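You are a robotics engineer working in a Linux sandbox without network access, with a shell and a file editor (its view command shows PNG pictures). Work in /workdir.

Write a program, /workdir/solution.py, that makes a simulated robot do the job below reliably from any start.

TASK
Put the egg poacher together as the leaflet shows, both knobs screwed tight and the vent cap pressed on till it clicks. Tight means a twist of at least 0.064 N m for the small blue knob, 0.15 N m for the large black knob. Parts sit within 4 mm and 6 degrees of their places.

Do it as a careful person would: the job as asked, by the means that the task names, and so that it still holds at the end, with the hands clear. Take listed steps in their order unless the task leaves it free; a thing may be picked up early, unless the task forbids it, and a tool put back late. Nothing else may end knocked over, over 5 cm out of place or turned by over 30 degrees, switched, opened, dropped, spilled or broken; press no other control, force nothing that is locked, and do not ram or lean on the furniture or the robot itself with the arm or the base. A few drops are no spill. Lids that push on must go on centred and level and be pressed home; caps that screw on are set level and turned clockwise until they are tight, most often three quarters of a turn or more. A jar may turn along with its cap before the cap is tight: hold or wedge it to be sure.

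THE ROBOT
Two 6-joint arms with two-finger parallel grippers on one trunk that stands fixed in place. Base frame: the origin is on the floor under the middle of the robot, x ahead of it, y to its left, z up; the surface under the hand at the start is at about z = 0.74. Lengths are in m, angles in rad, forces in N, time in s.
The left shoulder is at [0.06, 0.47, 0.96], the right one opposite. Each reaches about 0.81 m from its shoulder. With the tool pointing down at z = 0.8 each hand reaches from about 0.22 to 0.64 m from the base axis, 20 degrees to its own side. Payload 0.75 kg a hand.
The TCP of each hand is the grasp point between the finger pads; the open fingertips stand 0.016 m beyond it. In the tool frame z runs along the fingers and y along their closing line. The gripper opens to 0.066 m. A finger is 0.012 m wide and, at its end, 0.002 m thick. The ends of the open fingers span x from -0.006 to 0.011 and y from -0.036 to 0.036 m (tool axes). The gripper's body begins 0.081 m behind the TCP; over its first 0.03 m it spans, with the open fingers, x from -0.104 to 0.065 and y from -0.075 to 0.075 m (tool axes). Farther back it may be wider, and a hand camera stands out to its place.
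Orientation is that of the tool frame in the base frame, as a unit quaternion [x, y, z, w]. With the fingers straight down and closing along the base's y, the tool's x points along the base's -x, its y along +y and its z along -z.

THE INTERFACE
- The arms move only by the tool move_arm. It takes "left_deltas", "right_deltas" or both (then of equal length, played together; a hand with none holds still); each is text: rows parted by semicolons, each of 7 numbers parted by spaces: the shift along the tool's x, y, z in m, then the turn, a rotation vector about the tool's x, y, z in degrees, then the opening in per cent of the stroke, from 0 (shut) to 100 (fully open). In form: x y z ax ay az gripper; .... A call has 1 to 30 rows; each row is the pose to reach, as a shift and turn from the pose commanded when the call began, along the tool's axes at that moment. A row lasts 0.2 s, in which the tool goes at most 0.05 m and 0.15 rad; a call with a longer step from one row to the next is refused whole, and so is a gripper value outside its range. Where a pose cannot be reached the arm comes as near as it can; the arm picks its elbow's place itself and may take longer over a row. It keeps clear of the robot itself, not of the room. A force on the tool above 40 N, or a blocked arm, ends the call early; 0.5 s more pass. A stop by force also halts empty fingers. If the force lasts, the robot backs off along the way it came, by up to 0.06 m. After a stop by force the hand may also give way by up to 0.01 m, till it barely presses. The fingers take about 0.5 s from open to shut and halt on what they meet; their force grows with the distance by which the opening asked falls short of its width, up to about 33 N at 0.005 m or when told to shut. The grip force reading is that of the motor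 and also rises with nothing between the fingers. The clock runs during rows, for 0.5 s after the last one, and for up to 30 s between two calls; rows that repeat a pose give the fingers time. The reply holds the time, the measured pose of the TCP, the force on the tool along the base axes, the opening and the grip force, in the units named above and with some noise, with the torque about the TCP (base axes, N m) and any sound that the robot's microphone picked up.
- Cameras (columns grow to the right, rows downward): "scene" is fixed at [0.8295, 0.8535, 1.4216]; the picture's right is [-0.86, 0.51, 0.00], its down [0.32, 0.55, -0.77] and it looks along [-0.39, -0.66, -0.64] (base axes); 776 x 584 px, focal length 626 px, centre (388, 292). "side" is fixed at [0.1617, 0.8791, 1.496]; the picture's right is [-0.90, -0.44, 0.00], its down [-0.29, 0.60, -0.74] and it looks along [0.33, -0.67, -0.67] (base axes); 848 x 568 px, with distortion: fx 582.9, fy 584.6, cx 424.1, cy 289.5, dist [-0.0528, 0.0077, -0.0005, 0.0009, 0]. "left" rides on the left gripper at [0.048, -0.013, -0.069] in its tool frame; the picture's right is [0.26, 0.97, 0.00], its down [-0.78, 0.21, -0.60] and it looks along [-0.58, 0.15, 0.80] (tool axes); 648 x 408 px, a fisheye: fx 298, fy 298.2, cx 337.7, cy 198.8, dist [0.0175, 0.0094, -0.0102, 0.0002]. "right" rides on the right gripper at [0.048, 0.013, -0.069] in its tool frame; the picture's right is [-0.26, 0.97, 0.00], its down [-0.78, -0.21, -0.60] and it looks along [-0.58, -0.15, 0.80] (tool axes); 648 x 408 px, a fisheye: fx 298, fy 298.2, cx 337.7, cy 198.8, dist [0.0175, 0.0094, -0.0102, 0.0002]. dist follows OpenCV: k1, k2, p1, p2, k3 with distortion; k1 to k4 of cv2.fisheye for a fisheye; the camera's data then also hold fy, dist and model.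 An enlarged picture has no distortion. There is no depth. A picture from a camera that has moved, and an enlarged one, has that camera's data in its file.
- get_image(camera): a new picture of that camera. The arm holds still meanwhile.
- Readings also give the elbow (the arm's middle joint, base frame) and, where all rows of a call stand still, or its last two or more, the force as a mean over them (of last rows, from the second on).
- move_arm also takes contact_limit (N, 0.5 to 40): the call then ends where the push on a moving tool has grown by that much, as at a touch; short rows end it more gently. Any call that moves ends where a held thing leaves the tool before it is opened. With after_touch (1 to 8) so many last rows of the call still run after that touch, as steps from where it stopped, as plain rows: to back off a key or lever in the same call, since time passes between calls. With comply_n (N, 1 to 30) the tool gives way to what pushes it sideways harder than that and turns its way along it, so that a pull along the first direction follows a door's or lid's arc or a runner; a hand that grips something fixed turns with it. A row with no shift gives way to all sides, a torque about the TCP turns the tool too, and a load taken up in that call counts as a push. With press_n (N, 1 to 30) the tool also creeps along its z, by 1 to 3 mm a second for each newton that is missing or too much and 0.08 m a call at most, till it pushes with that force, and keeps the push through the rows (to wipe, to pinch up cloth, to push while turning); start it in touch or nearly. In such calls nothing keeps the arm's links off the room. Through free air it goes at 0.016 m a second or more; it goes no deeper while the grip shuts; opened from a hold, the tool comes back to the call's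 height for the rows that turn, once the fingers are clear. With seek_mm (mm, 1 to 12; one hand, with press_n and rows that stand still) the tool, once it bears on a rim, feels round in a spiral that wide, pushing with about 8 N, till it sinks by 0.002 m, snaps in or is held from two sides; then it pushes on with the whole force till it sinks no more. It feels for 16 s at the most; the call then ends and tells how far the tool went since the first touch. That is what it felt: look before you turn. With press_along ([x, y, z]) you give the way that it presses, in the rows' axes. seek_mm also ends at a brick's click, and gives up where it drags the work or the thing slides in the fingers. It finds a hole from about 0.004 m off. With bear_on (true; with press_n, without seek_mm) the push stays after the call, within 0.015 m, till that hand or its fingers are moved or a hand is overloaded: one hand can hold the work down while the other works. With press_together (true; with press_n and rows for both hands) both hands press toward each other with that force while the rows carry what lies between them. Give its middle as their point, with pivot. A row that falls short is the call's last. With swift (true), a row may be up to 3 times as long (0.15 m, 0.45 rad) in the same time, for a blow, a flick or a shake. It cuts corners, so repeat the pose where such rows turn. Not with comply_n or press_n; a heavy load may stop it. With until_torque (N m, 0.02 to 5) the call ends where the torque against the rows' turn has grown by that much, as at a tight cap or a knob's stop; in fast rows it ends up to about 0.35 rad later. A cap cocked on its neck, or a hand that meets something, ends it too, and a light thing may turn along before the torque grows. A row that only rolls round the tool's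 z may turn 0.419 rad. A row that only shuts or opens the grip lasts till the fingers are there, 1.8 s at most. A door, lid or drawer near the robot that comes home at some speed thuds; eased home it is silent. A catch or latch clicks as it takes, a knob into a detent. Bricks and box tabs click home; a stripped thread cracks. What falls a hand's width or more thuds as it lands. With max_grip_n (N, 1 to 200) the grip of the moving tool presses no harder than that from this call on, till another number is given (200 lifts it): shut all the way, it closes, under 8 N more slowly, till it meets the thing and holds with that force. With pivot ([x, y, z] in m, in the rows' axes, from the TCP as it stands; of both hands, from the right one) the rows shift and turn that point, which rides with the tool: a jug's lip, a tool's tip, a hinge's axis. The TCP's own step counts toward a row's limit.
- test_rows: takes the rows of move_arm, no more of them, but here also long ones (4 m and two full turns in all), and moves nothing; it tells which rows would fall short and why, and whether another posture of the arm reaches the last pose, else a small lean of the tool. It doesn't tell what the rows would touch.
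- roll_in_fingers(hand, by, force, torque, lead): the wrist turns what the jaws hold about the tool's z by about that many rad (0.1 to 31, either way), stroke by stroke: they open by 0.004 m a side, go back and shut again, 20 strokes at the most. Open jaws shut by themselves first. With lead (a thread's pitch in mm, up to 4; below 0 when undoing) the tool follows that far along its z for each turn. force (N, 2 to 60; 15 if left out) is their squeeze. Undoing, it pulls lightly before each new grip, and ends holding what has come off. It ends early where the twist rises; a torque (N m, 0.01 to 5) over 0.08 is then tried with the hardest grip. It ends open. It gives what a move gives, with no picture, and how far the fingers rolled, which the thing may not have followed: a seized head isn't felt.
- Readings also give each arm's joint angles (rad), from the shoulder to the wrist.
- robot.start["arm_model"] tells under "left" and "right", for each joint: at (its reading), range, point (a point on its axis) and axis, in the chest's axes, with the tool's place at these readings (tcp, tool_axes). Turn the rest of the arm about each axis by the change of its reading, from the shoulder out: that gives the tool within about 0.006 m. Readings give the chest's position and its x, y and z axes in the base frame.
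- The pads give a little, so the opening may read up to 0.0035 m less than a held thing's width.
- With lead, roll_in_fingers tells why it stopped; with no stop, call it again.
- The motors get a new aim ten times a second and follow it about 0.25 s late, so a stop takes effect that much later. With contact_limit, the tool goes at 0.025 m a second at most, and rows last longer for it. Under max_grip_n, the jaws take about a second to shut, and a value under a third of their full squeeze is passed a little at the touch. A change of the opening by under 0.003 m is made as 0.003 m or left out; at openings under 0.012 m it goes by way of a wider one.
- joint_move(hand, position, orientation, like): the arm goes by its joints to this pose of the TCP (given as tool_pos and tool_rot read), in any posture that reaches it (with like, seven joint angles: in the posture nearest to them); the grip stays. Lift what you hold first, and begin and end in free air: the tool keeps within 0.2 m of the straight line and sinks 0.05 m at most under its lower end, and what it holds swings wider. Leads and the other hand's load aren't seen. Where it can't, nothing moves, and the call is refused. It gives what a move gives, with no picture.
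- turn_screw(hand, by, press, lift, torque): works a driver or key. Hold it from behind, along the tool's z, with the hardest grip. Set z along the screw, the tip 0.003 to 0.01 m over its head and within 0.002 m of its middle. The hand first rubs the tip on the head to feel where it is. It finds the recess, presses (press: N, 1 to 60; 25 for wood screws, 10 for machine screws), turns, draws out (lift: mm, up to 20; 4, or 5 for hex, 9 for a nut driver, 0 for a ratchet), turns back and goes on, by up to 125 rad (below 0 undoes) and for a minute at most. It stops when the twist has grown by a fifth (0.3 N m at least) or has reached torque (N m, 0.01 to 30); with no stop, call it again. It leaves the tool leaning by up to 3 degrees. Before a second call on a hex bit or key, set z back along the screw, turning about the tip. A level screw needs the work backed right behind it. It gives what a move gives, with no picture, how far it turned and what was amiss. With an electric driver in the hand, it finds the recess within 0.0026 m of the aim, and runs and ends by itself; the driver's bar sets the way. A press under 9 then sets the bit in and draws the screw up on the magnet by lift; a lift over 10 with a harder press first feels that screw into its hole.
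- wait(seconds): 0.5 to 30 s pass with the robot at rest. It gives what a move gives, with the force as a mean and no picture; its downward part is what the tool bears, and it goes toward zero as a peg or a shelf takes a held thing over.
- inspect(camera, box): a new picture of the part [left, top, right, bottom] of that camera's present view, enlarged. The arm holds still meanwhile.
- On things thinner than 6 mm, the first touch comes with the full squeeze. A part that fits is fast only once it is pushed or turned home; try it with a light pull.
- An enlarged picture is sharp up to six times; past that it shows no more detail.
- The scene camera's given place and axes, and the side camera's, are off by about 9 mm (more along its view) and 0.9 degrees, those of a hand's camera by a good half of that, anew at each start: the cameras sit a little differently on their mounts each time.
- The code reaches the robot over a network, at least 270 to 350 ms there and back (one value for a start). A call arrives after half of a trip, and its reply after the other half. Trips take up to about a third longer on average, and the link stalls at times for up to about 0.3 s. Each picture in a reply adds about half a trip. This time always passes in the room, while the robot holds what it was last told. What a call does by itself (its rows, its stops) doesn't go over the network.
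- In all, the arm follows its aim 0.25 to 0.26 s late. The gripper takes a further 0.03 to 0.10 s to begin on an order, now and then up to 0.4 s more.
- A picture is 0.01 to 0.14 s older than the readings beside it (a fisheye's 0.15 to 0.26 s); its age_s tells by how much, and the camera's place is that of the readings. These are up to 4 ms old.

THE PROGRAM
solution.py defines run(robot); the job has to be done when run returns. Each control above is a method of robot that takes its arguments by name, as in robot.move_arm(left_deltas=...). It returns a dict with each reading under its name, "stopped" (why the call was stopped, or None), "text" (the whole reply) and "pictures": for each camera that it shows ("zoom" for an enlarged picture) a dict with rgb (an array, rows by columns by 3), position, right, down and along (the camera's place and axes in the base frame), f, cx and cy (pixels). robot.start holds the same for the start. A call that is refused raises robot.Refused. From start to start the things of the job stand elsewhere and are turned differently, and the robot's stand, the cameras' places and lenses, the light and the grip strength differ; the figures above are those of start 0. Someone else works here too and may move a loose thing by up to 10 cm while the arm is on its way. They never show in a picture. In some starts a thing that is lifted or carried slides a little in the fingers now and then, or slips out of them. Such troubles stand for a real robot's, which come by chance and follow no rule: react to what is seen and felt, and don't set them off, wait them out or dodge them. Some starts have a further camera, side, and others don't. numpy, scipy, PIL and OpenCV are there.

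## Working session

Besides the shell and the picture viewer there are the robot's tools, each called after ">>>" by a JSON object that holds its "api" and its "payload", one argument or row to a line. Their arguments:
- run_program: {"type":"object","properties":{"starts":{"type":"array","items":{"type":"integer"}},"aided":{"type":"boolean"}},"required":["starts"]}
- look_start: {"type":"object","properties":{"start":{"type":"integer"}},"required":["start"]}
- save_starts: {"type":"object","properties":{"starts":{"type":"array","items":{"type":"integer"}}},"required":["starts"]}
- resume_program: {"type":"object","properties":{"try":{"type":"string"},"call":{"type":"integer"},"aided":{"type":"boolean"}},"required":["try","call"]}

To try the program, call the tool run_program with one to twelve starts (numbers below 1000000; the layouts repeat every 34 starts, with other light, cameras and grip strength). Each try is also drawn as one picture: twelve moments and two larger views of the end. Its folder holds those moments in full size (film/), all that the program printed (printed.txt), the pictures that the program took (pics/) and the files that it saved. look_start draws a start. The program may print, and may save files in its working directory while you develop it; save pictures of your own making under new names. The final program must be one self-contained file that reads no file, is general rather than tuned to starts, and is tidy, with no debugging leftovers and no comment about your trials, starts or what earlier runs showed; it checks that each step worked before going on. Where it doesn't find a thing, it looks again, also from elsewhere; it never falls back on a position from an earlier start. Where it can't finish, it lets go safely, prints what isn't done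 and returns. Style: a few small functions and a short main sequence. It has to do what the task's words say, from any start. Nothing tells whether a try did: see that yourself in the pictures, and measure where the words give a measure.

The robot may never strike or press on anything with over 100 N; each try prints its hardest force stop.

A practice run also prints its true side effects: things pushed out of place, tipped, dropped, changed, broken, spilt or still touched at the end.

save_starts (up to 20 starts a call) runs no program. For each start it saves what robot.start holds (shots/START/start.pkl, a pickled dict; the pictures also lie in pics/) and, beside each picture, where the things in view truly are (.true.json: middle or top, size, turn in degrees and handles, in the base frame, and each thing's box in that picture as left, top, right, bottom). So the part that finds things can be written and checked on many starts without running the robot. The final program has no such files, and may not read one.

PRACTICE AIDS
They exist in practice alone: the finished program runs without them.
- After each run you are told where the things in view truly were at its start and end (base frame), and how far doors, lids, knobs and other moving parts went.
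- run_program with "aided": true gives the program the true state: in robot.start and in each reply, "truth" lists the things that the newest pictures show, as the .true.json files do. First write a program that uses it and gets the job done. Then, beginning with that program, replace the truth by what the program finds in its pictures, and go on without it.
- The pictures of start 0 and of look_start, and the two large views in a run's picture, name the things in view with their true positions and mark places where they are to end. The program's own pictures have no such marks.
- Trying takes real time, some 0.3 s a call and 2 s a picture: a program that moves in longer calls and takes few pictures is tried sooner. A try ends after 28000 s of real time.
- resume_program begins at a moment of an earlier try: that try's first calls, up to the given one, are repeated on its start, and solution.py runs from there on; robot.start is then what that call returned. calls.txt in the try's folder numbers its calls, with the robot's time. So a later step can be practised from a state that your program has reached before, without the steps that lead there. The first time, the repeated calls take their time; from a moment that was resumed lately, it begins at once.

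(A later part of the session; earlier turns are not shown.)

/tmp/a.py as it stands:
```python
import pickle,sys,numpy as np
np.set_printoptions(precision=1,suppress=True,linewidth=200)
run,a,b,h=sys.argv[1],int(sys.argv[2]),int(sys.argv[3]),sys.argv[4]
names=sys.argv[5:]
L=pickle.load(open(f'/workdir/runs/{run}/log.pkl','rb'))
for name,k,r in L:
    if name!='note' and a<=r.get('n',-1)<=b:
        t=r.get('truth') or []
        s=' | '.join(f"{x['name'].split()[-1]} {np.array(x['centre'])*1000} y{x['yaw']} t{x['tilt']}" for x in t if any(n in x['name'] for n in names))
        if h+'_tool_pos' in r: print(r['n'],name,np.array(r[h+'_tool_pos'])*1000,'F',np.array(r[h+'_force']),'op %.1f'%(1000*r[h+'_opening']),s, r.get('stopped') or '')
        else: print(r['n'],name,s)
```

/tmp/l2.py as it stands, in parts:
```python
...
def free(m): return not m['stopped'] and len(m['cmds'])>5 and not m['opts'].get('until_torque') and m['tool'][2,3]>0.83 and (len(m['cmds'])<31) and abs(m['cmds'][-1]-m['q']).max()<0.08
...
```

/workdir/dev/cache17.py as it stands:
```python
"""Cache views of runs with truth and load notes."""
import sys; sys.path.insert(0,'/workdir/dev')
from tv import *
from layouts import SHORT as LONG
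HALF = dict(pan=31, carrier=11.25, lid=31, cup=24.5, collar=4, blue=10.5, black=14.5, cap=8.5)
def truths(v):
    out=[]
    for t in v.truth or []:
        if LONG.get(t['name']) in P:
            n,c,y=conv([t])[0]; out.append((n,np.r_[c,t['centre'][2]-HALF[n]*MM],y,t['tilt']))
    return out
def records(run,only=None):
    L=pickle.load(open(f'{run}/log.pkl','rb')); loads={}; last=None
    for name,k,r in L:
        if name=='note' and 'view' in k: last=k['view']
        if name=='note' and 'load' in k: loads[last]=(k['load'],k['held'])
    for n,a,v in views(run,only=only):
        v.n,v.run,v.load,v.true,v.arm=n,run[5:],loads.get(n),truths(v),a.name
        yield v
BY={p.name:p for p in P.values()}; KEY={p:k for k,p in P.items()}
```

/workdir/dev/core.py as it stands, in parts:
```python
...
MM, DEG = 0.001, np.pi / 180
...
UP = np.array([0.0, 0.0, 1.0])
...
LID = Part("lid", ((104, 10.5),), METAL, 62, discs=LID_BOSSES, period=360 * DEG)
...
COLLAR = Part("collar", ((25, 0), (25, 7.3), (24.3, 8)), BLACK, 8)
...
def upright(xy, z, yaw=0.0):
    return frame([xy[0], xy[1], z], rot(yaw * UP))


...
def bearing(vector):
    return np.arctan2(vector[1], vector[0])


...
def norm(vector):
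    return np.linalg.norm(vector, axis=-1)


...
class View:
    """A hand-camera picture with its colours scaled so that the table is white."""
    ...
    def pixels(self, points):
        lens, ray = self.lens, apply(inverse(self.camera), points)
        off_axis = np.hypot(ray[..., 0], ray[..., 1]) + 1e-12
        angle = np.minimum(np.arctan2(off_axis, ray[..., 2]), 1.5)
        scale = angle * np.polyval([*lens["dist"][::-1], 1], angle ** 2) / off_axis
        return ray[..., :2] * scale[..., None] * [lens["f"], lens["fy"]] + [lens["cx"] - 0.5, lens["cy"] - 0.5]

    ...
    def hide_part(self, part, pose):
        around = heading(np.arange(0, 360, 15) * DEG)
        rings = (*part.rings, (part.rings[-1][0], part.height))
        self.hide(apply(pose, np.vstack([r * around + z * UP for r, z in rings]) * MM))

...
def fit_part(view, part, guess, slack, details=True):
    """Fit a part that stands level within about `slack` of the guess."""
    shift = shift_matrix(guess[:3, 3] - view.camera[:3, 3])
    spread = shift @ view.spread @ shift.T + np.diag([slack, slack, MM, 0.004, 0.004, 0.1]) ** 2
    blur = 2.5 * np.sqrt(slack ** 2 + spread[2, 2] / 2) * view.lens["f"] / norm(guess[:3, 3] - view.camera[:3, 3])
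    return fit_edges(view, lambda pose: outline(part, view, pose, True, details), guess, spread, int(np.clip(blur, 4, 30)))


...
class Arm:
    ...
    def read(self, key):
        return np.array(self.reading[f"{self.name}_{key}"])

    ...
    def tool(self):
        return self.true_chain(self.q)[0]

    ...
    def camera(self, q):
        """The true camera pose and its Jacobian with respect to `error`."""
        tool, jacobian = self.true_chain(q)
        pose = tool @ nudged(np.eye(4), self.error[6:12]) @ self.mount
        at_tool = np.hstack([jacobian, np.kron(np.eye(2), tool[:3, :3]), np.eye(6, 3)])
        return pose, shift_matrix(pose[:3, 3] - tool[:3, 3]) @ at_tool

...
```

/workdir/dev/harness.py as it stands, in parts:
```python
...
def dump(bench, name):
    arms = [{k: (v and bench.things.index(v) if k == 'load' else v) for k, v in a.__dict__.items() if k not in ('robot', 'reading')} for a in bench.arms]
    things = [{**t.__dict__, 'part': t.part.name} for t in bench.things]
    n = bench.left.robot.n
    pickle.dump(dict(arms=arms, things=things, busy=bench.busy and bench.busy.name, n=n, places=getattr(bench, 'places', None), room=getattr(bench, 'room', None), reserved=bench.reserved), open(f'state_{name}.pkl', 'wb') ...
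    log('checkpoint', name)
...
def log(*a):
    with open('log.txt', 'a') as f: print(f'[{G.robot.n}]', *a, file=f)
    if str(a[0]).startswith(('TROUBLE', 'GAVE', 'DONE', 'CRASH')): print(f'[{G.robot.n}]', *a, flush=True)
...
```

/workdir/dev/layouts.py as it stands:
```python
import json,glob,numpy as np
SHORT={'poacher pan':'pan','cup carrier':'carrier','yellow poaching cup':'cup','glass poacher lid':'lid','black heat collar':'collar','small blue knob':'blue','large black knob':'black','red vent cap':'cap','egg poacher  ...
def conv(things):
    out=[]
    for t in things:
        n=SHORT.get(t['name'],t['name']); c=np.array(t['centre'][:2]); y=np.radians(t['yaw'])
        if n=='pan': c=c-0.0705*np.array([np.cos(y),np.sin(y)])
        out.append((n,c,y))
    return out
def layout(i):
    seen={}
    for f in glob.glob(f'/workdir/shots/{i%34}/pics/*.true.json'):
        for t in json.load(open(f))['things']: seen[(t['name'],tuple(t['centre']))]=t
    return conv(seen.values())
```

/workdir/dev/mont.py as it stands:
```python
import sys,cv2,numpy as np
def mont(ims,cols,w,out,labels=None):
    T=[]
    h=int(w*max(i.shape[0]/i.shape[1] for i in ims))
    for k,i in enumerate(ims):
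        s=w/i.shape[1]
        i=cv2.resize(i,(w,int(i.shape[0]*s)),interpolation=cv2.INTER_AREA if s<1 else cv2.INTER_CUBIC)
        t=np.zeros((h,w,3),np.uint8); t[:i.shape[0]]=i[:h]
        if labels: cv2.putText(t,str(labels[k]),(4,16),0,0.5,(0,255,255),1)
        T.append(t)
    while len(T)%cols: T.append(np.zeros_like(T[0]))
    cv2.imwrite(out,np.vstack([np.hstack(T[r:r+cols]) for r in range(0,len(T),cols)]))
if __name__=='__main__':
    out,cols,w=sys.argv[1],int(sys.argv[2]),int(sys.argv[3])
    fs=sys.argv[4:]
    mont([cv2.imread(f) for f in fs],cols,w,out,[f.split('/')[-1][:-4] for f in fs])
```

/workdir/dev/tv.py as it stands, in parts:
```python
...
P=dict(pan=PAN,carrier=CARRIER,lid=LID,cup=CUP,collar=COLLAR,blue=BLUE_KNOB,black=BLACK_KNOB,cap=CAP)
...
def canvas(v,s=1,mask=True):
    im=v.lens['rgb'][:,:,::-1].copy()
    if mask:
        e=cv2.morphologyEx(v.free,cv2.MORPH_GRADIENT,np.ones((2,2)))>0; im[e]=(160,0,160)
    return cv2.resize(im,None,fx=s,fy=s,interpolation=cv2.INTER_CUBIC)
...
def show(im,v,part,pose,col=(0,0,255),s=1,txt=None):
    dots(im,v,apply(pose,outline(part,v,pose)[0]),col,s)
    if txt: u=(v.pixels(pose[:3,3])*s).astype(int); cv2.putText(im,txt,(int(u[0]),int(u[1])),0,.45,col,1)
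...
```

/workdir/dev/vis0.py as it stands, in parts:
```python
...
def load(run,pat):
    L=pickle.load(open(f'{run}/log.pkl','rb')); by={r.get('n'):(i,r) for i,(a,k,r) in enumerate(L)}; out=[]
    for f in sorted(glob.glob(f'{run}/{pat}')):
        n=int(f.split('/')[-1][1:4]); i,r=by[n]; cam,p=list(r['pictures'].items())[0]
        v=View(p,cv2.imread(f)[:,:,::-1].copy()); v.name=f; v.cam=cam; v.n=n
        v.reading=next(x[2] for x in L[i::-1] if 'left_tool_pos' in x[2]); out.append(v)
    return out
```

```bash
cd /workdir; grep -B7 -A2 -E "heard" runs/019_start*/log.txt | cut -c10-170; for s in 10 21; do grep -A9 "OFFERED vent" runs/019_start$s/log.txt | cut -c1-130 | head -11; done
```

```text
start0/log.txt-[239]  load r vent cap open 16.3 m 0.62/0.61/0.65 s 0.62 change [-0.   0.   0.  -0.2 -0.6 -0. ] err [ 2.6 -4.3  5.3]
start0/log.txt-[239]  sight r lid slack 3 True m 0.51 s 0.35 err [ 2.3 -2.9 -0. ] yaw 0 votes 2.18
start0/log.txt-[241] OFFERED vent cap believed [-0.3  0.5 11.3] TRUE off seat [-0.8  1.   6. ] tilt 0
start0/log.txt-[242]   descended bel [ 1.3  1.8 11.1] TRUE off seat [-0.7  1.5  6. ] tilt 1 F [1. 1. 5.] op 16.3
start0/log.txt-[243]   bear 4 bel [ 1.7  1.4 10.4] TRUE off seat [-0.7  0.5  5. ] tilt 1 F [-2. -5.  4.] op 16.3
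start0/log.txt-[244]   stir 0.004 bel [2.  2.2 5.1] TRUE off seat [-0.3 -0.6  0. ] tilt 1 F [2. 5. 7.] op 16.3
start0/log.txt-[245]   bear 4 bel [2.4 2.9 4.9] TRUE off seat [-0.3  0.4  0. ] tilt 1 F [ 0.  1. 10.] op 16.3
start0/log.txt:[246]   ! heard: snap
start0/log.txt-[246]   bear 10 bel [2.8 2.7 3.9] TRUE off seat [-0.3  0.4 -1. ] tilt 1 F [-4. -6. 11.] op 16.3
start0/log.txt-[247]   bear 15 bel [2.9 2.8 3.8] TRUE off seat [-0.3  0.4 -1. ] tilt 1 F [-2. -2. 20.] op 16.5

start10/log.txt-[199] OFFERED vent cap believed [ 0.6  0.2 11. ] TRUE off seat [ 0.1 -0.2  6. ] tilt 2
start10/log.txt-[201]   descended bel [0.6 1.1 4.3] TRUE off seat [-0.9 -0.3  0. ] tilt 2 F [ 2.  3. 11.] op 16.8
start10/log.txt-[202]   bear 4 bel [0.6 1.1 4.3] TRUE off seat [-0.9 -0.3  0. ] tilt 2 F [-2. -5.  9.] op 16.8
start10/log.txt-[203]   stir 0.004 bel [0.5 1.6 4.3] TRUE off seat [-0.9  0.7  0. ] tilt 1 F [-1. -2.  7.] op 16.8
start10/log.txt-[204]   bear 4 bel [0.5 1.6 4.3] TRUE off seat [-0.9  0.7  0. ] tilt 1 F [ 0. -1.  8.] op 16.8
start10/log.txt-[205]   bear 10 bel [0.5 1.9 4.2] TRUE off seat [-0.9  0.7  0. ] tilt 1 F [-0. -2. 13.] op 16.8
start10/log.txt-[206]   bear 15 bel [0.7 1.7 4. ] TRUE off seat [-0.9  0.7 -1. ] tilt 2 F [ 2.  2. 20.] op 16.8
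start10/log.txt:[207]   ! heard: snap
start10/log.txt-[207]   bear 20 bel [1.  1.2 3.1] TRUE off seat [-0.9  0.7 -1. ] tilt 0 F [ 2.  2. 21.] op 16.8
start10/log.txt-[208]   bear 25 bel [1.1 1.2 1.8] TRUE off seat [-0.9  0.7 -1. ] tilt 0 F [ 3.  4. 25.] op 16.8
start10/log.txt-[209]   bear 30 bel [ 1.1  0.8 -0.4] TRUE off seat [-0.9 -0.3 -1. ] tilt 0 F [ 5.  6. 27.] op 17.0
start10/log.txt:[210]   ! heard: pop stopped in row 8 (right hand): the force on the tool passed its limit at 43 N (the readings are from after the stop); the co
start10/log.txt-[210]   bear 35 bel [ 0.1  0.6 -1.9] TRUE off seat [ 0.1 -0.3 -1. ] tilt 1 F [-1.  0.  1.] op 16.3
start10/log.txt-[211]   ! stopped in row 10 (right hand): the force on the tool passed its limit at 41 N (the readings are from after the stop); the commanded po
[199] OFFERED vent cap believed [ 0.6  0.2 11. ] TRUE off seat [ 0.1 -0.2  6. ] tilt 2
[201]   descended bel [0.6 1.1 4.3] TRUE off seat [-0.9 -0.3  0. ] tilt 2 F [ 2.  3. 11.] op 16.8
[202]   bear 4 bel [0.6 1.1 4.3] TRUE off seat [-0.9 -0.3  0. ] tilt 2 F [-2. -5.  9.] op 16.8
[203]   stir 0.004 bel [0.5 1.6 4.3] TRUE off seat [-0.9  0.7  0. ] tilt 1 F [-1. -2.  7.] op 16.8
[204]   bear 4 bel [0.5 1.6 4.3] TRUE off seat [-0.9  0.7  0. ] tilt 1 F [ 0. -1.  8.] op 16.8
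[205]   bear 10 bel [0.5 1.9 4.2] TRUE off seat [-0.9  0.7  0. ] tilt 1 F [-0. -2. 13.] op 16.8
[206]   bear 15 bel [0.7 1.7 4. ] TRUE off seat [-0.9  0.7 -1. ] tilt 2 F [ 2.  2. 20.] op 16.8
[207]   ! heard: snap
[207]   bear 20 bel [1.  1.2 3.1] TRUE off seat [-0.9  0.7 -1. ] tilt 0 F [ 2.  2. 21.] op 16.8
[208]   bear 25 bel [1.1 1.2 1.8] TRUE off seat [-0.9  0.7 -1. ] tilt 0 F [ 3.  4. 25.] op 16.8
[196] OFFERED vent cap believed [ 0.6 -0.3 12.1] TRUE off seat [1.3 1.7 7. ] tilt 1
[197]   descended bel [ 1.   1.1 12.1] TRUE off seat [0.3 2.7 7. ] tilt 1 F [-2. -5. 11.] op 16.7
[198]   bear 4 bel [ 0.9  1.2 12. ] TRUE off seat [0.3 2.7 7. ] tilt 1 F [ 3.  4. 14.] op 16.7
[199]   stir 0.004 bel [-0.6  3.5 11. ] TRUE off seat [-1.7  3.7  6. ] tilt 4 F [-4. -5. 11.] op 16.8
[200]   bear 4 bel [-0.6  3.5 11. ] TRUE off seat [-1.7  3.7  6. ] tilt 4 F [-4. -7. 10.] op 16.8
[201]   bear 4 bel [-0.9  3.7 11. ] TRUE off seat [-1.7  3.7  6. ] tilt 4 F [-3. -6. 10.] op 16.8
[202]   stir 0.006 bel [-5.4  4.6  6. ] TRUE off seat [-4.3  3.9  3. ] tilt 32 F [ 2.  8. 15.] op 16.7
[203]   bear 4 bel [-5.3  4.3  4.7] TRUE off seat [-4.3  3.9  2. ] tilt 38 F [ -4. -10.   9.] op 16.6
[204]   bear 10 bel [-5.3  4.1  4.6] TRUE off seat [-4.3  3.9  2. ] tilt 38 F [-3. -8. 14.] op 16.6
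[205]   bear 15 bel [-5.3  4.1  4.5] TRUE off seat [-4.3  3.9  2. ] tilt 38 F [ 4.  4. 25.] op 16.6
--
```

```bash
cd /workdir; export OMP_NUM_THREADS=1; cat > /tmp/smallset.py <<'E'
import sys; sys.path.insert(0,'/workdir/dev')
from cache17 import *
out=[]
for run in sorted(glob.glob('/workdir/runs/019_*')+glob.glob('/workdir/runs/017_*')):
    for v in records(run):
        for n,c,y,tilt in v.true:
            if n not in ('black','blue','cap') or tilt>4: continue
            d=norm(c-v.camera[:3,3]); u=v.pixels(c+P[n].waist*UP)
            if d>0.26 or not(30<u[0]<618 and 20<u[1]<390) or not v.free[int(u[1]),int(u[0])] and d>0.13: continue
            held=bool(v.load and v.load[0]==P[n].name)
            out.append(dict(run=run[14:],n=v.n,name=n,lens={k:x for k,x in v.lens.items() if k!='rgb'},free=np.packbits(v.free),camera=v.camera,spread=v.spread,tool=v.tool,c=c,yaw=y,d=d,held=held,scale=(cv2.GaussianBlur(v.lens['rgb'].astype(np.float32),(0,0),0.8).sum((0,1))/v.rgb.sum((0,1))),true=v.true))
pickle.dump(out,open('/tmp/smallset.pkl','wb'))
from collections import Counter; print(Counter((d['name'],d['held'],d['c'][2]>0.77) for d in out))
E
python3 /tmp/smallset.py; cat > /tmp/sl.py <<'E'
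import sys; sys.path.insert(0,'/workdir/dev')
from tv import *
D=pickle.load(open('/tmp/smallset.pkl','rb'))
def mk(d):
    rgb=cv2.imread(f"/workdir/runs/{d['run']}/i{d['n']:04d}.png")[:,:,::-1].copy()
    v=View({**d['lens'],'rgb':rgb},d['scale'].astype(np.float32)); v.camera=d['camera']; v.spread=d['spread']; v.free=np.unpackbits(d['free'])[:408*648].reshape(408,648); return v
def crop(v,part,pose,s=3,r=66,draw=True):
    im=canvas(v,s,False)
    if draw: show(im,v,part,pose,(0,255,0),s)
    u=(v.pixels(pose[:3,3]+part.height*MM/2*UP)*s).astype(int); im=np.pad(im,((400,400),(400,400),(0,0)))
    return im[400+u[1]-r*s:400+u[1]+r*s,400+u[0]-r*s:400+u[0]+r*s]
E
cat > /tmp/s1.py <<'E'
exec(open('/tmp/sl.py').read())
rng=np.random.default_rng(0); ims=[];lab=[]
for name in ('black','cap'):
    S=[d for d in D if d['name']==name and d['run'][:3]=='019']
    for sel in (lambda d:not d['held'] and d['c'][2]<0.75 and d['d']<0.15, lambda d:d['held'] and d['c'][2]>0.8, lambda d:not d['held'] and d['c'][2]>0.78):
        for d in rng.permutation([d for d in S if sel(d)])[:2]:
            v=mk(d); f=fit_part(v,P[name],upright(d['c'][:2],d['c'][2]),5*MM); im=crop(v,P[name],f.pose,3,85 if name=='black' else 50); ims.append(cv2.resize(np.clip(255*(im/255.)**0.7,0,255).astype(np.uint8),(400,400))); lab.append(f"{d['run'][9:]}:{d['n']} m{f.match:.2f} dz{1000*(f.pose[2,3]-d['c'][2]):.1f}")
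mont(ims,4,390,'/tmp/m.png',lab)
E
python3 /tmp/s1.py
```

```text
Counter({('cap', False, np.False_): 91, ('blue', False, np.False_): 83, ('blue', False, np.True_): 77, ('cap', True, np.False_): 32, ('blue', True, np.False_): 24, ('blue', True, np.True_): 19, ('black', False, np.True_): 18, ('black', False, np.False_): 17, ('cap', True, np.True_): 11, ('black', True, np.True_): 8, ('black', True, np.False_): 6})
```

View /tmp/m.png

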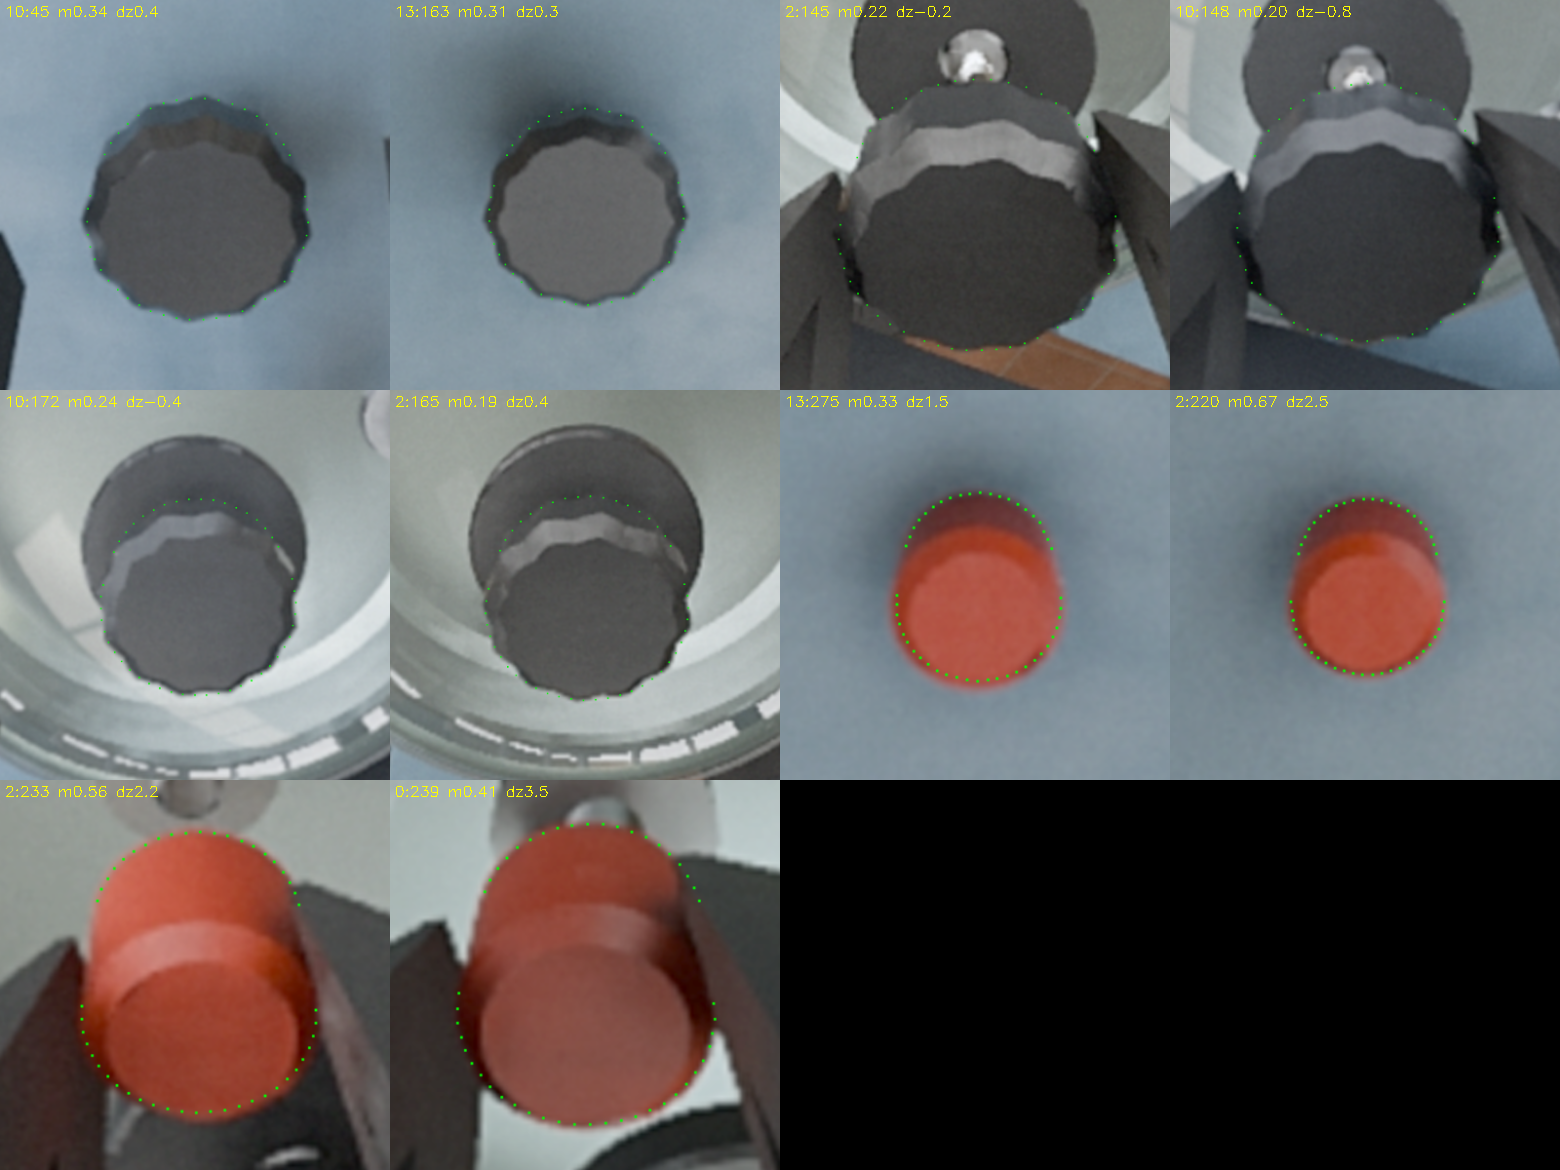

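```bash
cd /workdir; export OMP_NUM_THREADS=1; python3 - <<'E'
import pickle,glob,re
for f in sorted(glob.glob('/workdir/runs/01[0-9]_*/log.pkl')):
    try: L=pickle.load(open(f,'rb'))
    except Exception: continue
    prev=None
    for name,k,r in L:
        if name=='move_arm' and r.get('stopped') and ('left the tool' in r['stopped'] or 'blocked' in r['stopped']):
            h='left' if 'left_deltas' in k else 'right'
            print(f[14:-8],r['n'],r['stopped'][:70],len(k[h+'_deltas'].split(';')),'from',prev[h+'_tool_pos'],'to',r[h+'_tool_pos'],prev[h+'_opening'],r[h+'_opening'])
        if 'left_tool_pos' in r: prev=r
E
python3 /tmp/a.py 017_start5 39 44 left cup knob | cut -c1-260
```

```text
017_start10 57 stopped in row 6 (right hand): the held thing left the tool; the comma 18 from [0.6518, -0.2556, 0.8033] to [0.6536, -0.2529, 0.9132] 0.0135 0.0
017_start10 76 stopped in row 5 (right hand): the arm was blocked; the commanded pose 18 from [0.6492, -0.257, 0.8055] to [0.6311, -0.2636, 0.8284] 0.0135 0.0135
017_start5 42 stopped in row 5 (left hand): the held thing left the tool; the comman 7 from [0.4821, 0.1051, 0.7702] to [0.5085, 0.1477, 0.7891] 0.0151 0.0
39 move_arm [484.4 102.4 760.1] F [-8.   8.1  2.1] op 15.1 carrier [484. 109. 752.] y-89.0 t0 | cup [402. 352. 764.] y149.0 t0 | cup [522. 325. 764.] y-120.0 t0 | cup [696. 339. 764.] y-68.0 t0 | cup [641.  65. 764.] y-172.0 t0 | knob [266. 169. 750.] y92.0 t0
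40 move_arm [482.1 105.1 770.2] F [ 4.9 -4.5 -6.2] op 15.1 carrier [481. 111. 762.] y-89.0 t0 | cup [402. 352. 764.] y149.0 t0 | cup [522. 325. 764.] y-120.0 t0 | cup [696. 339. 764.] y-68.0 t0 | cup [641.  65. 764.] y-172.0 t0 | knob [266. 169. 750.] y92.0 t0
41 get_image carrier [481. 111. 762.] y-89.0 t0 | cup [402. 352. 764.] y149.0 t0 | cup [522. 325. 764.] y-120.0 t0 | cup [696. 339. 764.] y-68.0 t0 | cup [641.  65. 764.] y-172.0 t0 | knob [266. 169. 750.] y92.0 t0 | knob [ 507. -598.  754.] y91.0 t0
42 move_arm [508.5 147.7 789.1] F [ 0.8 -0.4  0.9] op 0.0 carrier [481. 112. 751.] y-88.0 t0 | cup [402. 352. 764.] y149.0 t0 | cup [522. 325. 764.] y-120.0 t0 | cup [696. 339. 764.] y-68.0 t0 | cup [641.  65. 764.] y-172.0 t0 | knob [266. 169. 750.] y92.0 t0 
43 move_arm [508.8 148.8 946.2] F [ 1.3  0.5 -2.6] op 0.0 carrier [481. 112. 751.] y-88.0 t0 | cup [402. 352. 764.] y149.0 t0 | cup [522. 325. 764.] y-120.0 t0 | cup [696. 339. 764.] y-68.0 t0 | cup [641.  65. 764.] y-172.0 t0 | knob [266. 169. 750.] y92.0 t0 
44 move_arm [469.1 118.8 912.1] F [11.1 -8.9 -0.3] op 65.9 carrier [481. 112. 751.] y-88.0 t0 | cup [402. 352. 764.] y149.0 t0 | cup [522. 325. 764.] y-120.0 t0 | cup [696. 339. 764.] y-68.0 t0 | cup [641.  65. 764.] y-172.0 t0 | knob [266. 169. 750.] y92.0 t0
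```

```bash
cd /workdir; export OMP_NUM_THREADS=1; grep -E "^\[29\] +cup" runs/019_start16/log.txt; sed -n '/checkpoint cup6/,$p' runs/019_start16/log.txt | cut -c1-150 | head -24; sed -n '/^\[22[4-9]\]/p' runs/019_start1/log.txt | cut -c1-150; python3 - <<'E'
import sys; sys.path.insert(0,'/workdir/dev')
from tv import *
Y=[[np.degrees(y) for n,c,y in layout(i) if n=='pan'][0] for i in range(34)]; print(np.sort(Y))
s=pickle.load(open('/workdir/runs/019_start16/state_cup6.pkl','rb'))
for t in s['things']: print(t['part'],t['pose'][:3,3]*1000,np.degrees(bearing(t['pose'][:,0])).round(),t['fitted'])
E
```

```text
[29]    cup err [ 2.5 -1.2  0.3] yaw -1
[29]    cup err [ 1.8 -1.2  0.3] yaw -1
[29]    cup err [ 1.8 -0.4 -0.2] yaw 1
[29]    cup err [ 1.8 -0.2  0.4] yaw -1
[289] checkpoint cup6
[289] TROUBLE at 
[292]  sight l cup slack 130 True m 0.66 s 1.00 err [ 2.5 -2.7  0.6] yaw -1 votes 0.98
[294]  sight l cup slack 130 True m 0.48 s 0.50 err [ 0.8 -1.1  1.9] yaw -1 votes 1.44
[296]  sight l cup slack 130 False m 0.48 s 0.50 err [ 0.8 -1.1  1.9] yaw -1 votes 1.44
[299]  sight r cup slack 30 True m 0.78 s 1.00 err [ 1.8 -3.6 -0.3] yaw -0 votes 1.98
[301]  sight r cup slack 5 True m 0.52 s 1.00 err [ 1.8 -3.6  0. ] yaw -0 votes 2.41
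[303]  sight r cup slack 2 True m 0.62 s 0.80 err [ 1.9 -3.3 -0.5] yaw -0 votes 2.84
[311]  load r cup open 7.2 m 0.10/0.67/0.72 s 0.66 change [ 0.1 -7.7  3.1 11.7 -1.6 -5.3] err [ 6.8  0.6 -0.3] yaw 5 TILT 13
[311] PICKED right cup lean 43
[313]  load r cup open 7.0 m 0.72/0.72/0.73 s 0.64 change [-0.1 -0.3 -0.3  0.7 -0.1 -0.3] err [ 1.9 -3.2 -0.5] yaw 5
[316]   descended err [ 1.4 -3.  -0.8] yaw 5
[317]   bear 0 err [ 1.8 -3.7 -0. ] yaw 5
[318]   released err [-1.1 -3.8 -2.6] yaw 5
[319] SET ASIDE cup [579.4 -92. ] err [ 4.4 -1.   0.5] yaw 5
[321]  sight r cup slack 30 True m 0.84 s 1.00 err [ 2.  -3.6 -0.3] yaw -0 votes 0.44
[323]  sight r cup slack 5 True m 0.79 s 0.93 err [ 1.4 -2.9  0.2] yaw -0 votes 0.76
[325]  sight r cup slack 2 True m 0.78 s 0.67 err [ 1.7 -3.3  0.3] yaw -0 votes 1.25
[333]  load r cup open 2.7 m 0.90/0.90/0.90 s 0.70 change [-0.7 -0.4  0.5  0.2  0.2  0.3] err [ 3.2 -2.5 -0.1] yaw -1 TILT 3
[333] PICKED right cup lean 5
[335]  load r cup open 2.7 m 0.73/0.74/0.74 s 0.70 change [ 0.   0.3 -0.2 -0.4  0.  -0.1] err [ 2.4 -2.2  0.5] yaw -0
[335]  sight r pan slack 3 True m 0.90 s 0.27 err [ 2.2 -1.9  0.2] yaw 37 votes 0.02
[335]  sight r carrier slack 2 False m 0.70 s 0.09 err [ 2.2 -1.6 -1.1] yaw -1 votes 0.68
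[340]  load r cup open 2.7 m 0.68/0.69/0.69 s 0.70 change [-0.1  0.2 -0.  -0.3 -0.1 -0.1] err [ 2.9 -1.4  0.2] yaw -1
[226]  load l cup open 2.8 m 0.86/0.86/0.86 s 0.64 change [-1.1 -0.3  0.7  0.1 -0.1 -0.7] err [-1.6 -3.7  0.1] yaw -0 TILT 4
[226] PICKED left cup lean 5
[229]  load l cup open 2.8 m 0.73/0.83/0.84 s 0.68 change [ 1.3  1.   7.9 -1.6  2.1 -0.2] err [-3.3 -2.9  1.1] yaw -0 TILT 2
[229]  sight l pan slack 3 True m 0.44 s 0.23 err [-2.9 -2.2  0.2] yaw 1 votes 0.03
[229]  sight l carrier slack 2 False m 0.61 s 0.14 err [-2.7 -2.4 -0.4] yaw 0 votes 1.29
[229] TROUBLE at 
[-99. -44. -43. -41. -40. -39. -38. -37. -35. -34. -34. -34. -34. -34. -34. -34. -34. -34. -34. -34. -34. -34. -34. -34. -34. -33. -32. -32. -30. -29. -28. -27. -26. -24.]
cup [647.5  13.8 739.8] 179.0 False
cup [360.4  51.3 763.4] 10.0 True
blue knob [307.4  42.1 801.1] -164.0 True
pan [307.5  41.  740.1] 0.0 True
carrier [306.8  41.7 784.7] -35.0 True
black knob [ 474.6 -522.2  739.6] 0.0 False
lid [ 502.2 -328.9  739.6] -116.0 False
cup [316.9 -12.3 763.3] -80.0 True
collar [ 587.4 -522.1  740.1] 0.0 False
cup [297.1  96.3 762.9] 101.0 True
vent cap [ 748.2 -489.8  738.2] 0.0 False
```

```bash
cd /workdir; grep -E "black|TROUBLE|SET|DRAG" runs/019_start0/log.txt | sed -n 1,40p | cut -c1-160; grep -v '^\[' runs/019_start0/printed.txt | head; python3 /tmp/a.py 019_start0 155 163 right black | cut -c1-150
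```

```text
[29]    black knob err [ 1.2 -2.5  0.5]
[38] DRAGGED [323.6  33.2] err [4.9 2.7 0.4] yaw -9
[79] TROUBLE at 
[125]  sight r black knob slack 30 True m 0.45 s 1.00 err [ 2.1 -2.4  0.3] 
[127]  sight r black knob slack 5 True m 0.28 s 1.00 err [ 1.5 -2.2  0.7] 
[129]  sight r black knob slack 2 True m 0.28 s 1.00 err [ 1.6 -2.2  0.4] 
[134]  load r black knob open 34.3 m 0.25/0.23/0.23 s 0.75 change [0. 0. 0. 0. 0. 0.] err [ 1.1 -2.4 -0.9]
[134] PICKED right black knob lean 1
[137]  load r black knob open 34.2 m 0.20/0.24/0.19 s 0.75 change [0. 0. 0. 0. 0. 0.] err [ 5.7 -2.3  1.3]
[142]  load r black knob open 34.2 m 0.21/0.27/0.23 s 0.73 change [0. 0. 0. 0. 0. 0.] err [ 5.3 -1.6  1.5]
[146] OFFERED black knob believed [ 0.8  0.  11.5] TRUE off seat [-7.  -8.   8.5] tilt 1
[161] INSTALLED black knob TRUE off seat [-128.   -48.  -110.5] tilt 180 t 328
[161] checkpoint black4
[163]  sight r black knob slack 4 False m 0.09 s 1.00 err [104.3  44.2 108.8] TILT 180 
[163] TROUBLE at 
[168]  sight r black knob slack 4 False m 0.08 s 1.00 err [114.3  54.3 108.8] TILT 180 
[168] TROUBLE at 
[173]  sight r black knob slack 4 False m 0.10 s 1.00 err [114.1  54.  108.8] TILT 180 
[173] GAVE UP the black knob could not be handled
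[173] TROUBLE at main>assemble>persist
[196] SET ASIDE vent cap [ 662.5 -309.7] err [-1.5 -3.7  0.5]
[217] SET ASIDE vent cap [ 590.  -329.5] err [ 3.  -2.5  0.5]
[256] TROUBLE at 
[260] TROUBLE at 
[261] TROUBLE at main>assemble>persist
Trying again, as the collar is not as it was.
Trying again, as the black knob is not as it was.
Trying again, as the black knob is not as it was.
Trying again, as the black knob is not as it was.
Trying again, as the vent cap doesn't click.
Trying again, as the right arm was stopped: stopped in row 3 (right hand): the force on the tool passed its limit at 60 N (the readings are from after the stop); the commanded pose is now the measured one.
Trying again, as the right arm was stopped: stopped in row 3 (right hand): the force on the tool passed its limit at 52 N (the readings are from after the stop); the commanded pose is now the measured one.
Traceback (most recent call last):
  File "solution.py", line 1694, in main
    try: assemble(bench, thing)
155 move_arm [308.   29.7 883. ] F [-1.4 -0.8  5.5] op 34.2 collar [322.  41. 846.] y-48.0 t0 | knob [306.  30. 865.] y62.0 t2 
156 move_arm [308.3  30.  883. ] F [-3.1 -7.6  5.9] op 34.2 collar [322.  42. 846.] y-48.0 t0 | knob [306.  31. 865.] y62.0 t1 
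157 move_arm [308.3  30.1 882.9] F [ 0.4  0.  17.5] op 34.2 collar [322.  42. 846.] y-48.0 t0 | knob [306.  31. 865.] y63.0 t1 
158 move_arm [297.6  35.8 881.8] F [-0.2  8.9 17.2] op 34.2 collar [324.  39. 846.] y-50.0 t0 | knob [297.  36. 865.] y97.0 t0 
159 move_arm [297.6  34.2 882.6] F [-1.5 -4.  -0.7] op 34.2 collar [324.  39. 846.] y-50.0 t0 | knob [297.  35. 865.] y97.0 t1 
160 move_arm [297.4  34.5 882.8] F [-3.6 -7.9 -2.4] op 60.2 collar [324.  39. 846.] y-50.0 t0 | knob [208. -26. 759.] y-48.0 t161 
161 move_arm [295.9  35.1 929.9] F [ -7.6 -15.8  -3.7] op 60.2 collar [324.  39. 846.] y-50.0 t0 | knob [196.  -8. 754.] y-134.0 t180 
162 move_arm [296.9  36.  926.4] F [ 8.6 16.6  1.8] op 66.0 collar [324.  39. 846.] y-50.0 t0 | knob [196.  -8. 754.] y-134.0 t180 
163 get_image collar [324.  39. 846.] y-50.0 t0 | knob [196.  -8. 754.] y-134.0 t180
```

```bash
cd /workdir; sed -n '/^\[7[0-9]\]/p;/^\[13[4-9]\]/p;/^\[14[0-9]\]/p;/^\[15[0-9]\]/p' runs/019_start0/log.txt | cut -c1-150; python3 /tmp/a.py 019_start0 134 139 right black lid| cut -c1-170;  python3 dev/mont.py /tmp/m.png 2 700 runs/019_start0/i0137.png runs/019_start0/i0142.png
```

```text
[70]   bear 4 bel [ 1.   2.1 -2. ] TRUE off seat [-1.  -0.4  0. ] tilt 0 yaw -23 F [-1. -2.  5.] op 13.3
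[71]   bear 0 bel [0.9 4.5 1.8] TRUE off seat [0.  1.6 4. ] tilt 0 yaw -23 F [ -5. -11.  -6.] op 13.3
[72]   released bel [1.9 5.6 4.7] TRUE off seat [ 2.  -0.4  0. ] tilt 0 yaw -22 F [-2. -5. -2.] op 39.3
[75]  sight r lid slack 3 True m 0.44 s 0.56 err [ 2.4 -3.1  0.2] yaw 12 votes 0.18
[75]  sight r pan slack 3 True m 0.31 s 0.55 err [ 5.3 -7.8  2.2] yaw -2 votes 0.02
[75] INSTALLED lid TRUE off seat [ 2.  -0.4  0. ] tilt 0 yaw -22 t 144
[75] checkpoint lid2
[77]  sight r collar slack 30 True m 0.93 s 1.00 err [ 2.2 -2.   0.6] 
[79]  sight r collar slack 5 False m 0.00 s 1.00 err [-28.8 -75.    0.6] 
[79] TROUBLE at 
[134]  load r black knob open 34.3 m 0.25/0.23/0.23 s 0.75 change [0. 0. 0. 0. 0. 0.] err [ 1.1 -2.4 -0.9]
[134] PICKED right black knob lean 1
[137]  load r black knob open 34.2 m 0.20/0.24/0.19 s 0.75 change [0. 0. 0. 0. 0. 0.] err [ 5.7 -2.3  1.3]
[137]  sight r lid slack 3 True m 0.43 s 0.37 err [-0.2 -5.5  0.4] yaw 1 votes 0.21
[142]  load r black knob open 34.2 m 0.21/0.27/0.23 s 0.73 change [0. 0. 0. 0. 0. 0.] err [ 5.3 -1.6  1.5]
[142]  sight r lid slack 3 True m 0.35 s 0.41 err [-2.9 -8.4 -1.7] yaw 4 votes 0.29
[146] OFFERED black knob believed [ 0.8  0.  11.5] TRUE off seat [-7.  -8.   8.5] tilt 1
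[147]   descended bel [ 0.8  0.2 11.5] TRUE off seat [-7.  -8.   8.5] tilt 1 F [-3. -9.  7.] op 34.2
[148]   bear 4 bel [ 0.7  0.2 11.5] TRUE off seat [-7.  -8.   8.5] tilt 1 F [ -5. -12.   6.] op 34.2
[149]   stir 0.004 bel [ 1.5  2.2 11.3] TRUE off seat [-7.  -7.   8.5] tilt 3 F [-0. -3.  8.] op 34.2
[150]   bear 4 bel [ 1.3  2.  11.3] TRUE off seat [-7.  -7.   8.5] tilt 2 F [-2. -6.  7.] op 34.2
[151]   bear 4 bel [ 1.4  2.  11.3] TRUE off seat [-7.  -7.   8.5] tilt 2 F [ 0. -1. 11.] op 34.2
[152]   stir 0.006 bel [-0.3  2.8 10.9] TRUE off seat [-7.  -4.   8.5] tilt 4 F [ -7. -11.   5.] op 34.2
[153]   bear 4 bel [-0.4  2.7 11.1] TRUE off seat [-7.  -4.   8.5] tilt 4 F [-3. -6.  6.] op 34.2
[154]   bear 4 bel [-0.4  2.7 11. ] TRUE off seat [-7.  -4.   8.5] tilt 4 F [-2. -6.  7.] op 34.2
[155]   stir 0.008 bel [-5.4  2.3  3.3] TRUE off seat [-16.  -11.    0.5] tilt 2 F [-1. -1.  6.] op 34.2
[156]   bear 4 bel [-5.   2.8  3.3] TRUE off seat [-17.  -11.    0.5] tilt 1 F [-3. -8.  6.] op 34.2
[157]   bear 10 bel [-5.   2.8  3.2] TRUE off seat [-17.  -11.    0.5] tilt 1 F [ 0.  0. 18.] op 34.2
[158]   turned 328 {'until_torque': 0.1} free q6 162 lag 11 Tz 0.08 Fz 17 op 34.2 knob 97 base -59 pan -38 z 0.5 hand [ 3.5  1.  30.2]
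[159]   bear 0 bel [-15.8   6.8   2.8] TRUE off seat [-27.   -5.    0.5] tilt 1 F [-2. -4. -1.] op 34.2
134 get_image lid [319.  36. 827.] y-59.0 t0 | collar [319.  36. 846.] y-48.0 t0 | knob [ 569. -460.  774.] y-161.0 t1
135 move_arm [ 450.4 -225.9  930. ] F [-8.3 -5.3 -1.3] op 34.2 lid [319.  36. 827.] y-59.0 t0 | collar [319.  36. 846.] y-48.0 t0 | knob [ 450. -222.  913.] y-59.0 t1 
136 move_arm [320.   32.3 914.1] F [ 2.3  3.4 -1.4] op 34.2 lid [319.  36. 827.] y-59.0 t0 | collar [319.  36. 846.] y-48.0 t0 | knob [318.  34. 896.] y56.0 t1 
137 get_image lid [319.  36. 827.] y-59.0 t0 | collar [319.  36. 846.] y-48.0 t0 | knob [318.  34. 896.] y56.0 t1
138 move_arm [316.9  30.1 892.2] F [ 8.8 16.3 -0.7] op 34.2 lid [319.  36. 827.] y-59.0 t0 | collar [319.  36. 846.] y-48.0 t0 | knob [315.  31. 874.] y58.0 t1 
139 move_arm [314.7  27.1 894.9] F [-2.8 -2.4 -4.3] op 34.2 lid [319.  36. 827.] y-59.0 t0 | collar [319.  36. 846.] y-48.0 t0 | knob [313.  28. 876.] y58.0 t1 
```

View /tmp/m.png

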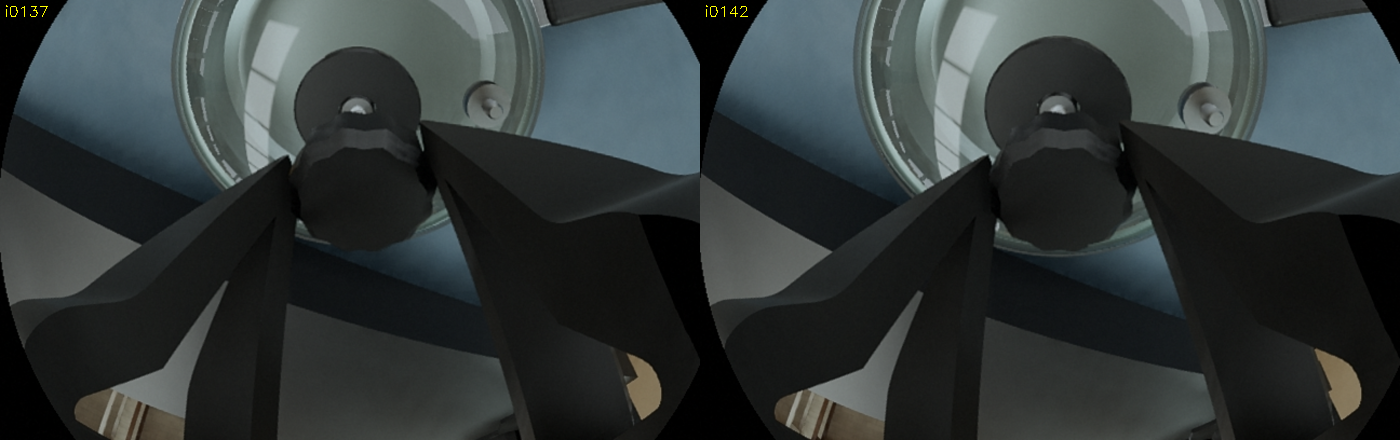

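```bash
cd /workdir; export OMP_NUM_THREADS=1; cat > /tmp/lidset.py <<'E'
import sys; sys.path.insert(0,'/workdir/dev')
from cache17 import *
out=[]
for run in sorted(glob.glob('/workdir/runs/019_*')+glob.glob('/workdir/runs/017_*')):
    for v in records(run):
        T={n:(c,y,t) for n,c,y,t in v.true}
        if 'lid' not in T or abs(T['lid'][0][2]-0.796)>0.0015 or T['lid'][2]>1 or (v.load and v.load[0]=='lid'): continue
        c=T['lid'][0]
        if norm((c-v.camera[:3,3])[:2])>0.13: continue
        if v.load: v.hide_part(BY[v.load[0]], v.tool@v.load[1])
        out.append(dict(run=run[14:],n=v.n,lens={k:x for k,x in v.lens.items() if k!='rgb'},free=np.packbits(v.free),camera=v.camera,spread=v.spread,tool=v.tool,T=T,load=v.load,scale=(cv2.GaussianBlur(v.lens['rgb'].astype(np.float32),(0,0),0.8).sum((0,1))/v.rgb.sum((0,1)))))
pickle.dump(out,open('/tmp/lidset.pkl','wb')); print(len(out))
E
python3 /tmp/lidset.py; cat > /tmp/ld.py <<'E'
exec(open('/tmp/sl.py').read())
D=pickle.load(open('/tmp/lidset.pkl','rb'))
def on(d,n):
    return n in d['T'] and norm(d['T'][n][0][:2]-d['T']['lid'][0][:2])<0.004 and not (d['load'] and d['load'][0]==P[n].name)
E
cat > /tmp/d1.py <<'E'
exec(open('/tmp/ld.py').read())
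ims=[];lab=[]
for d in D:
    if (d['run'][:3]+d['run'][9:],d['n']) not in (('0190',142),('0192',145),('01913',146),('01921',127),('01910',197),('0190',236)): continue
    v=mk(d); c,y,_=d['T']['lid']; pose=upright(c[:2],0.796,y)
    if on(d,'collar'):
        f=fit_part(v,COLLAR,upright(c[:2],0.842),5*MM); pose=upright(f.xy,0.796,y)
    else: pose=fit_part(v,LID,pose,4*MM).pose
    im=canvas(v,2); show(im,v,LID,pose,(0,0,255),2); ims.append(np.clip(255*(im[:480,200:1160]/255.)**0.7,0,255).astype(np.uint8)); lab.append(f"{d['run'][9:]}:{d['n']}")
mont(ims[:4],2,800,'/tmp/m.png',lab)
E
python3 /tmp/d1.py
```

```text
68
```

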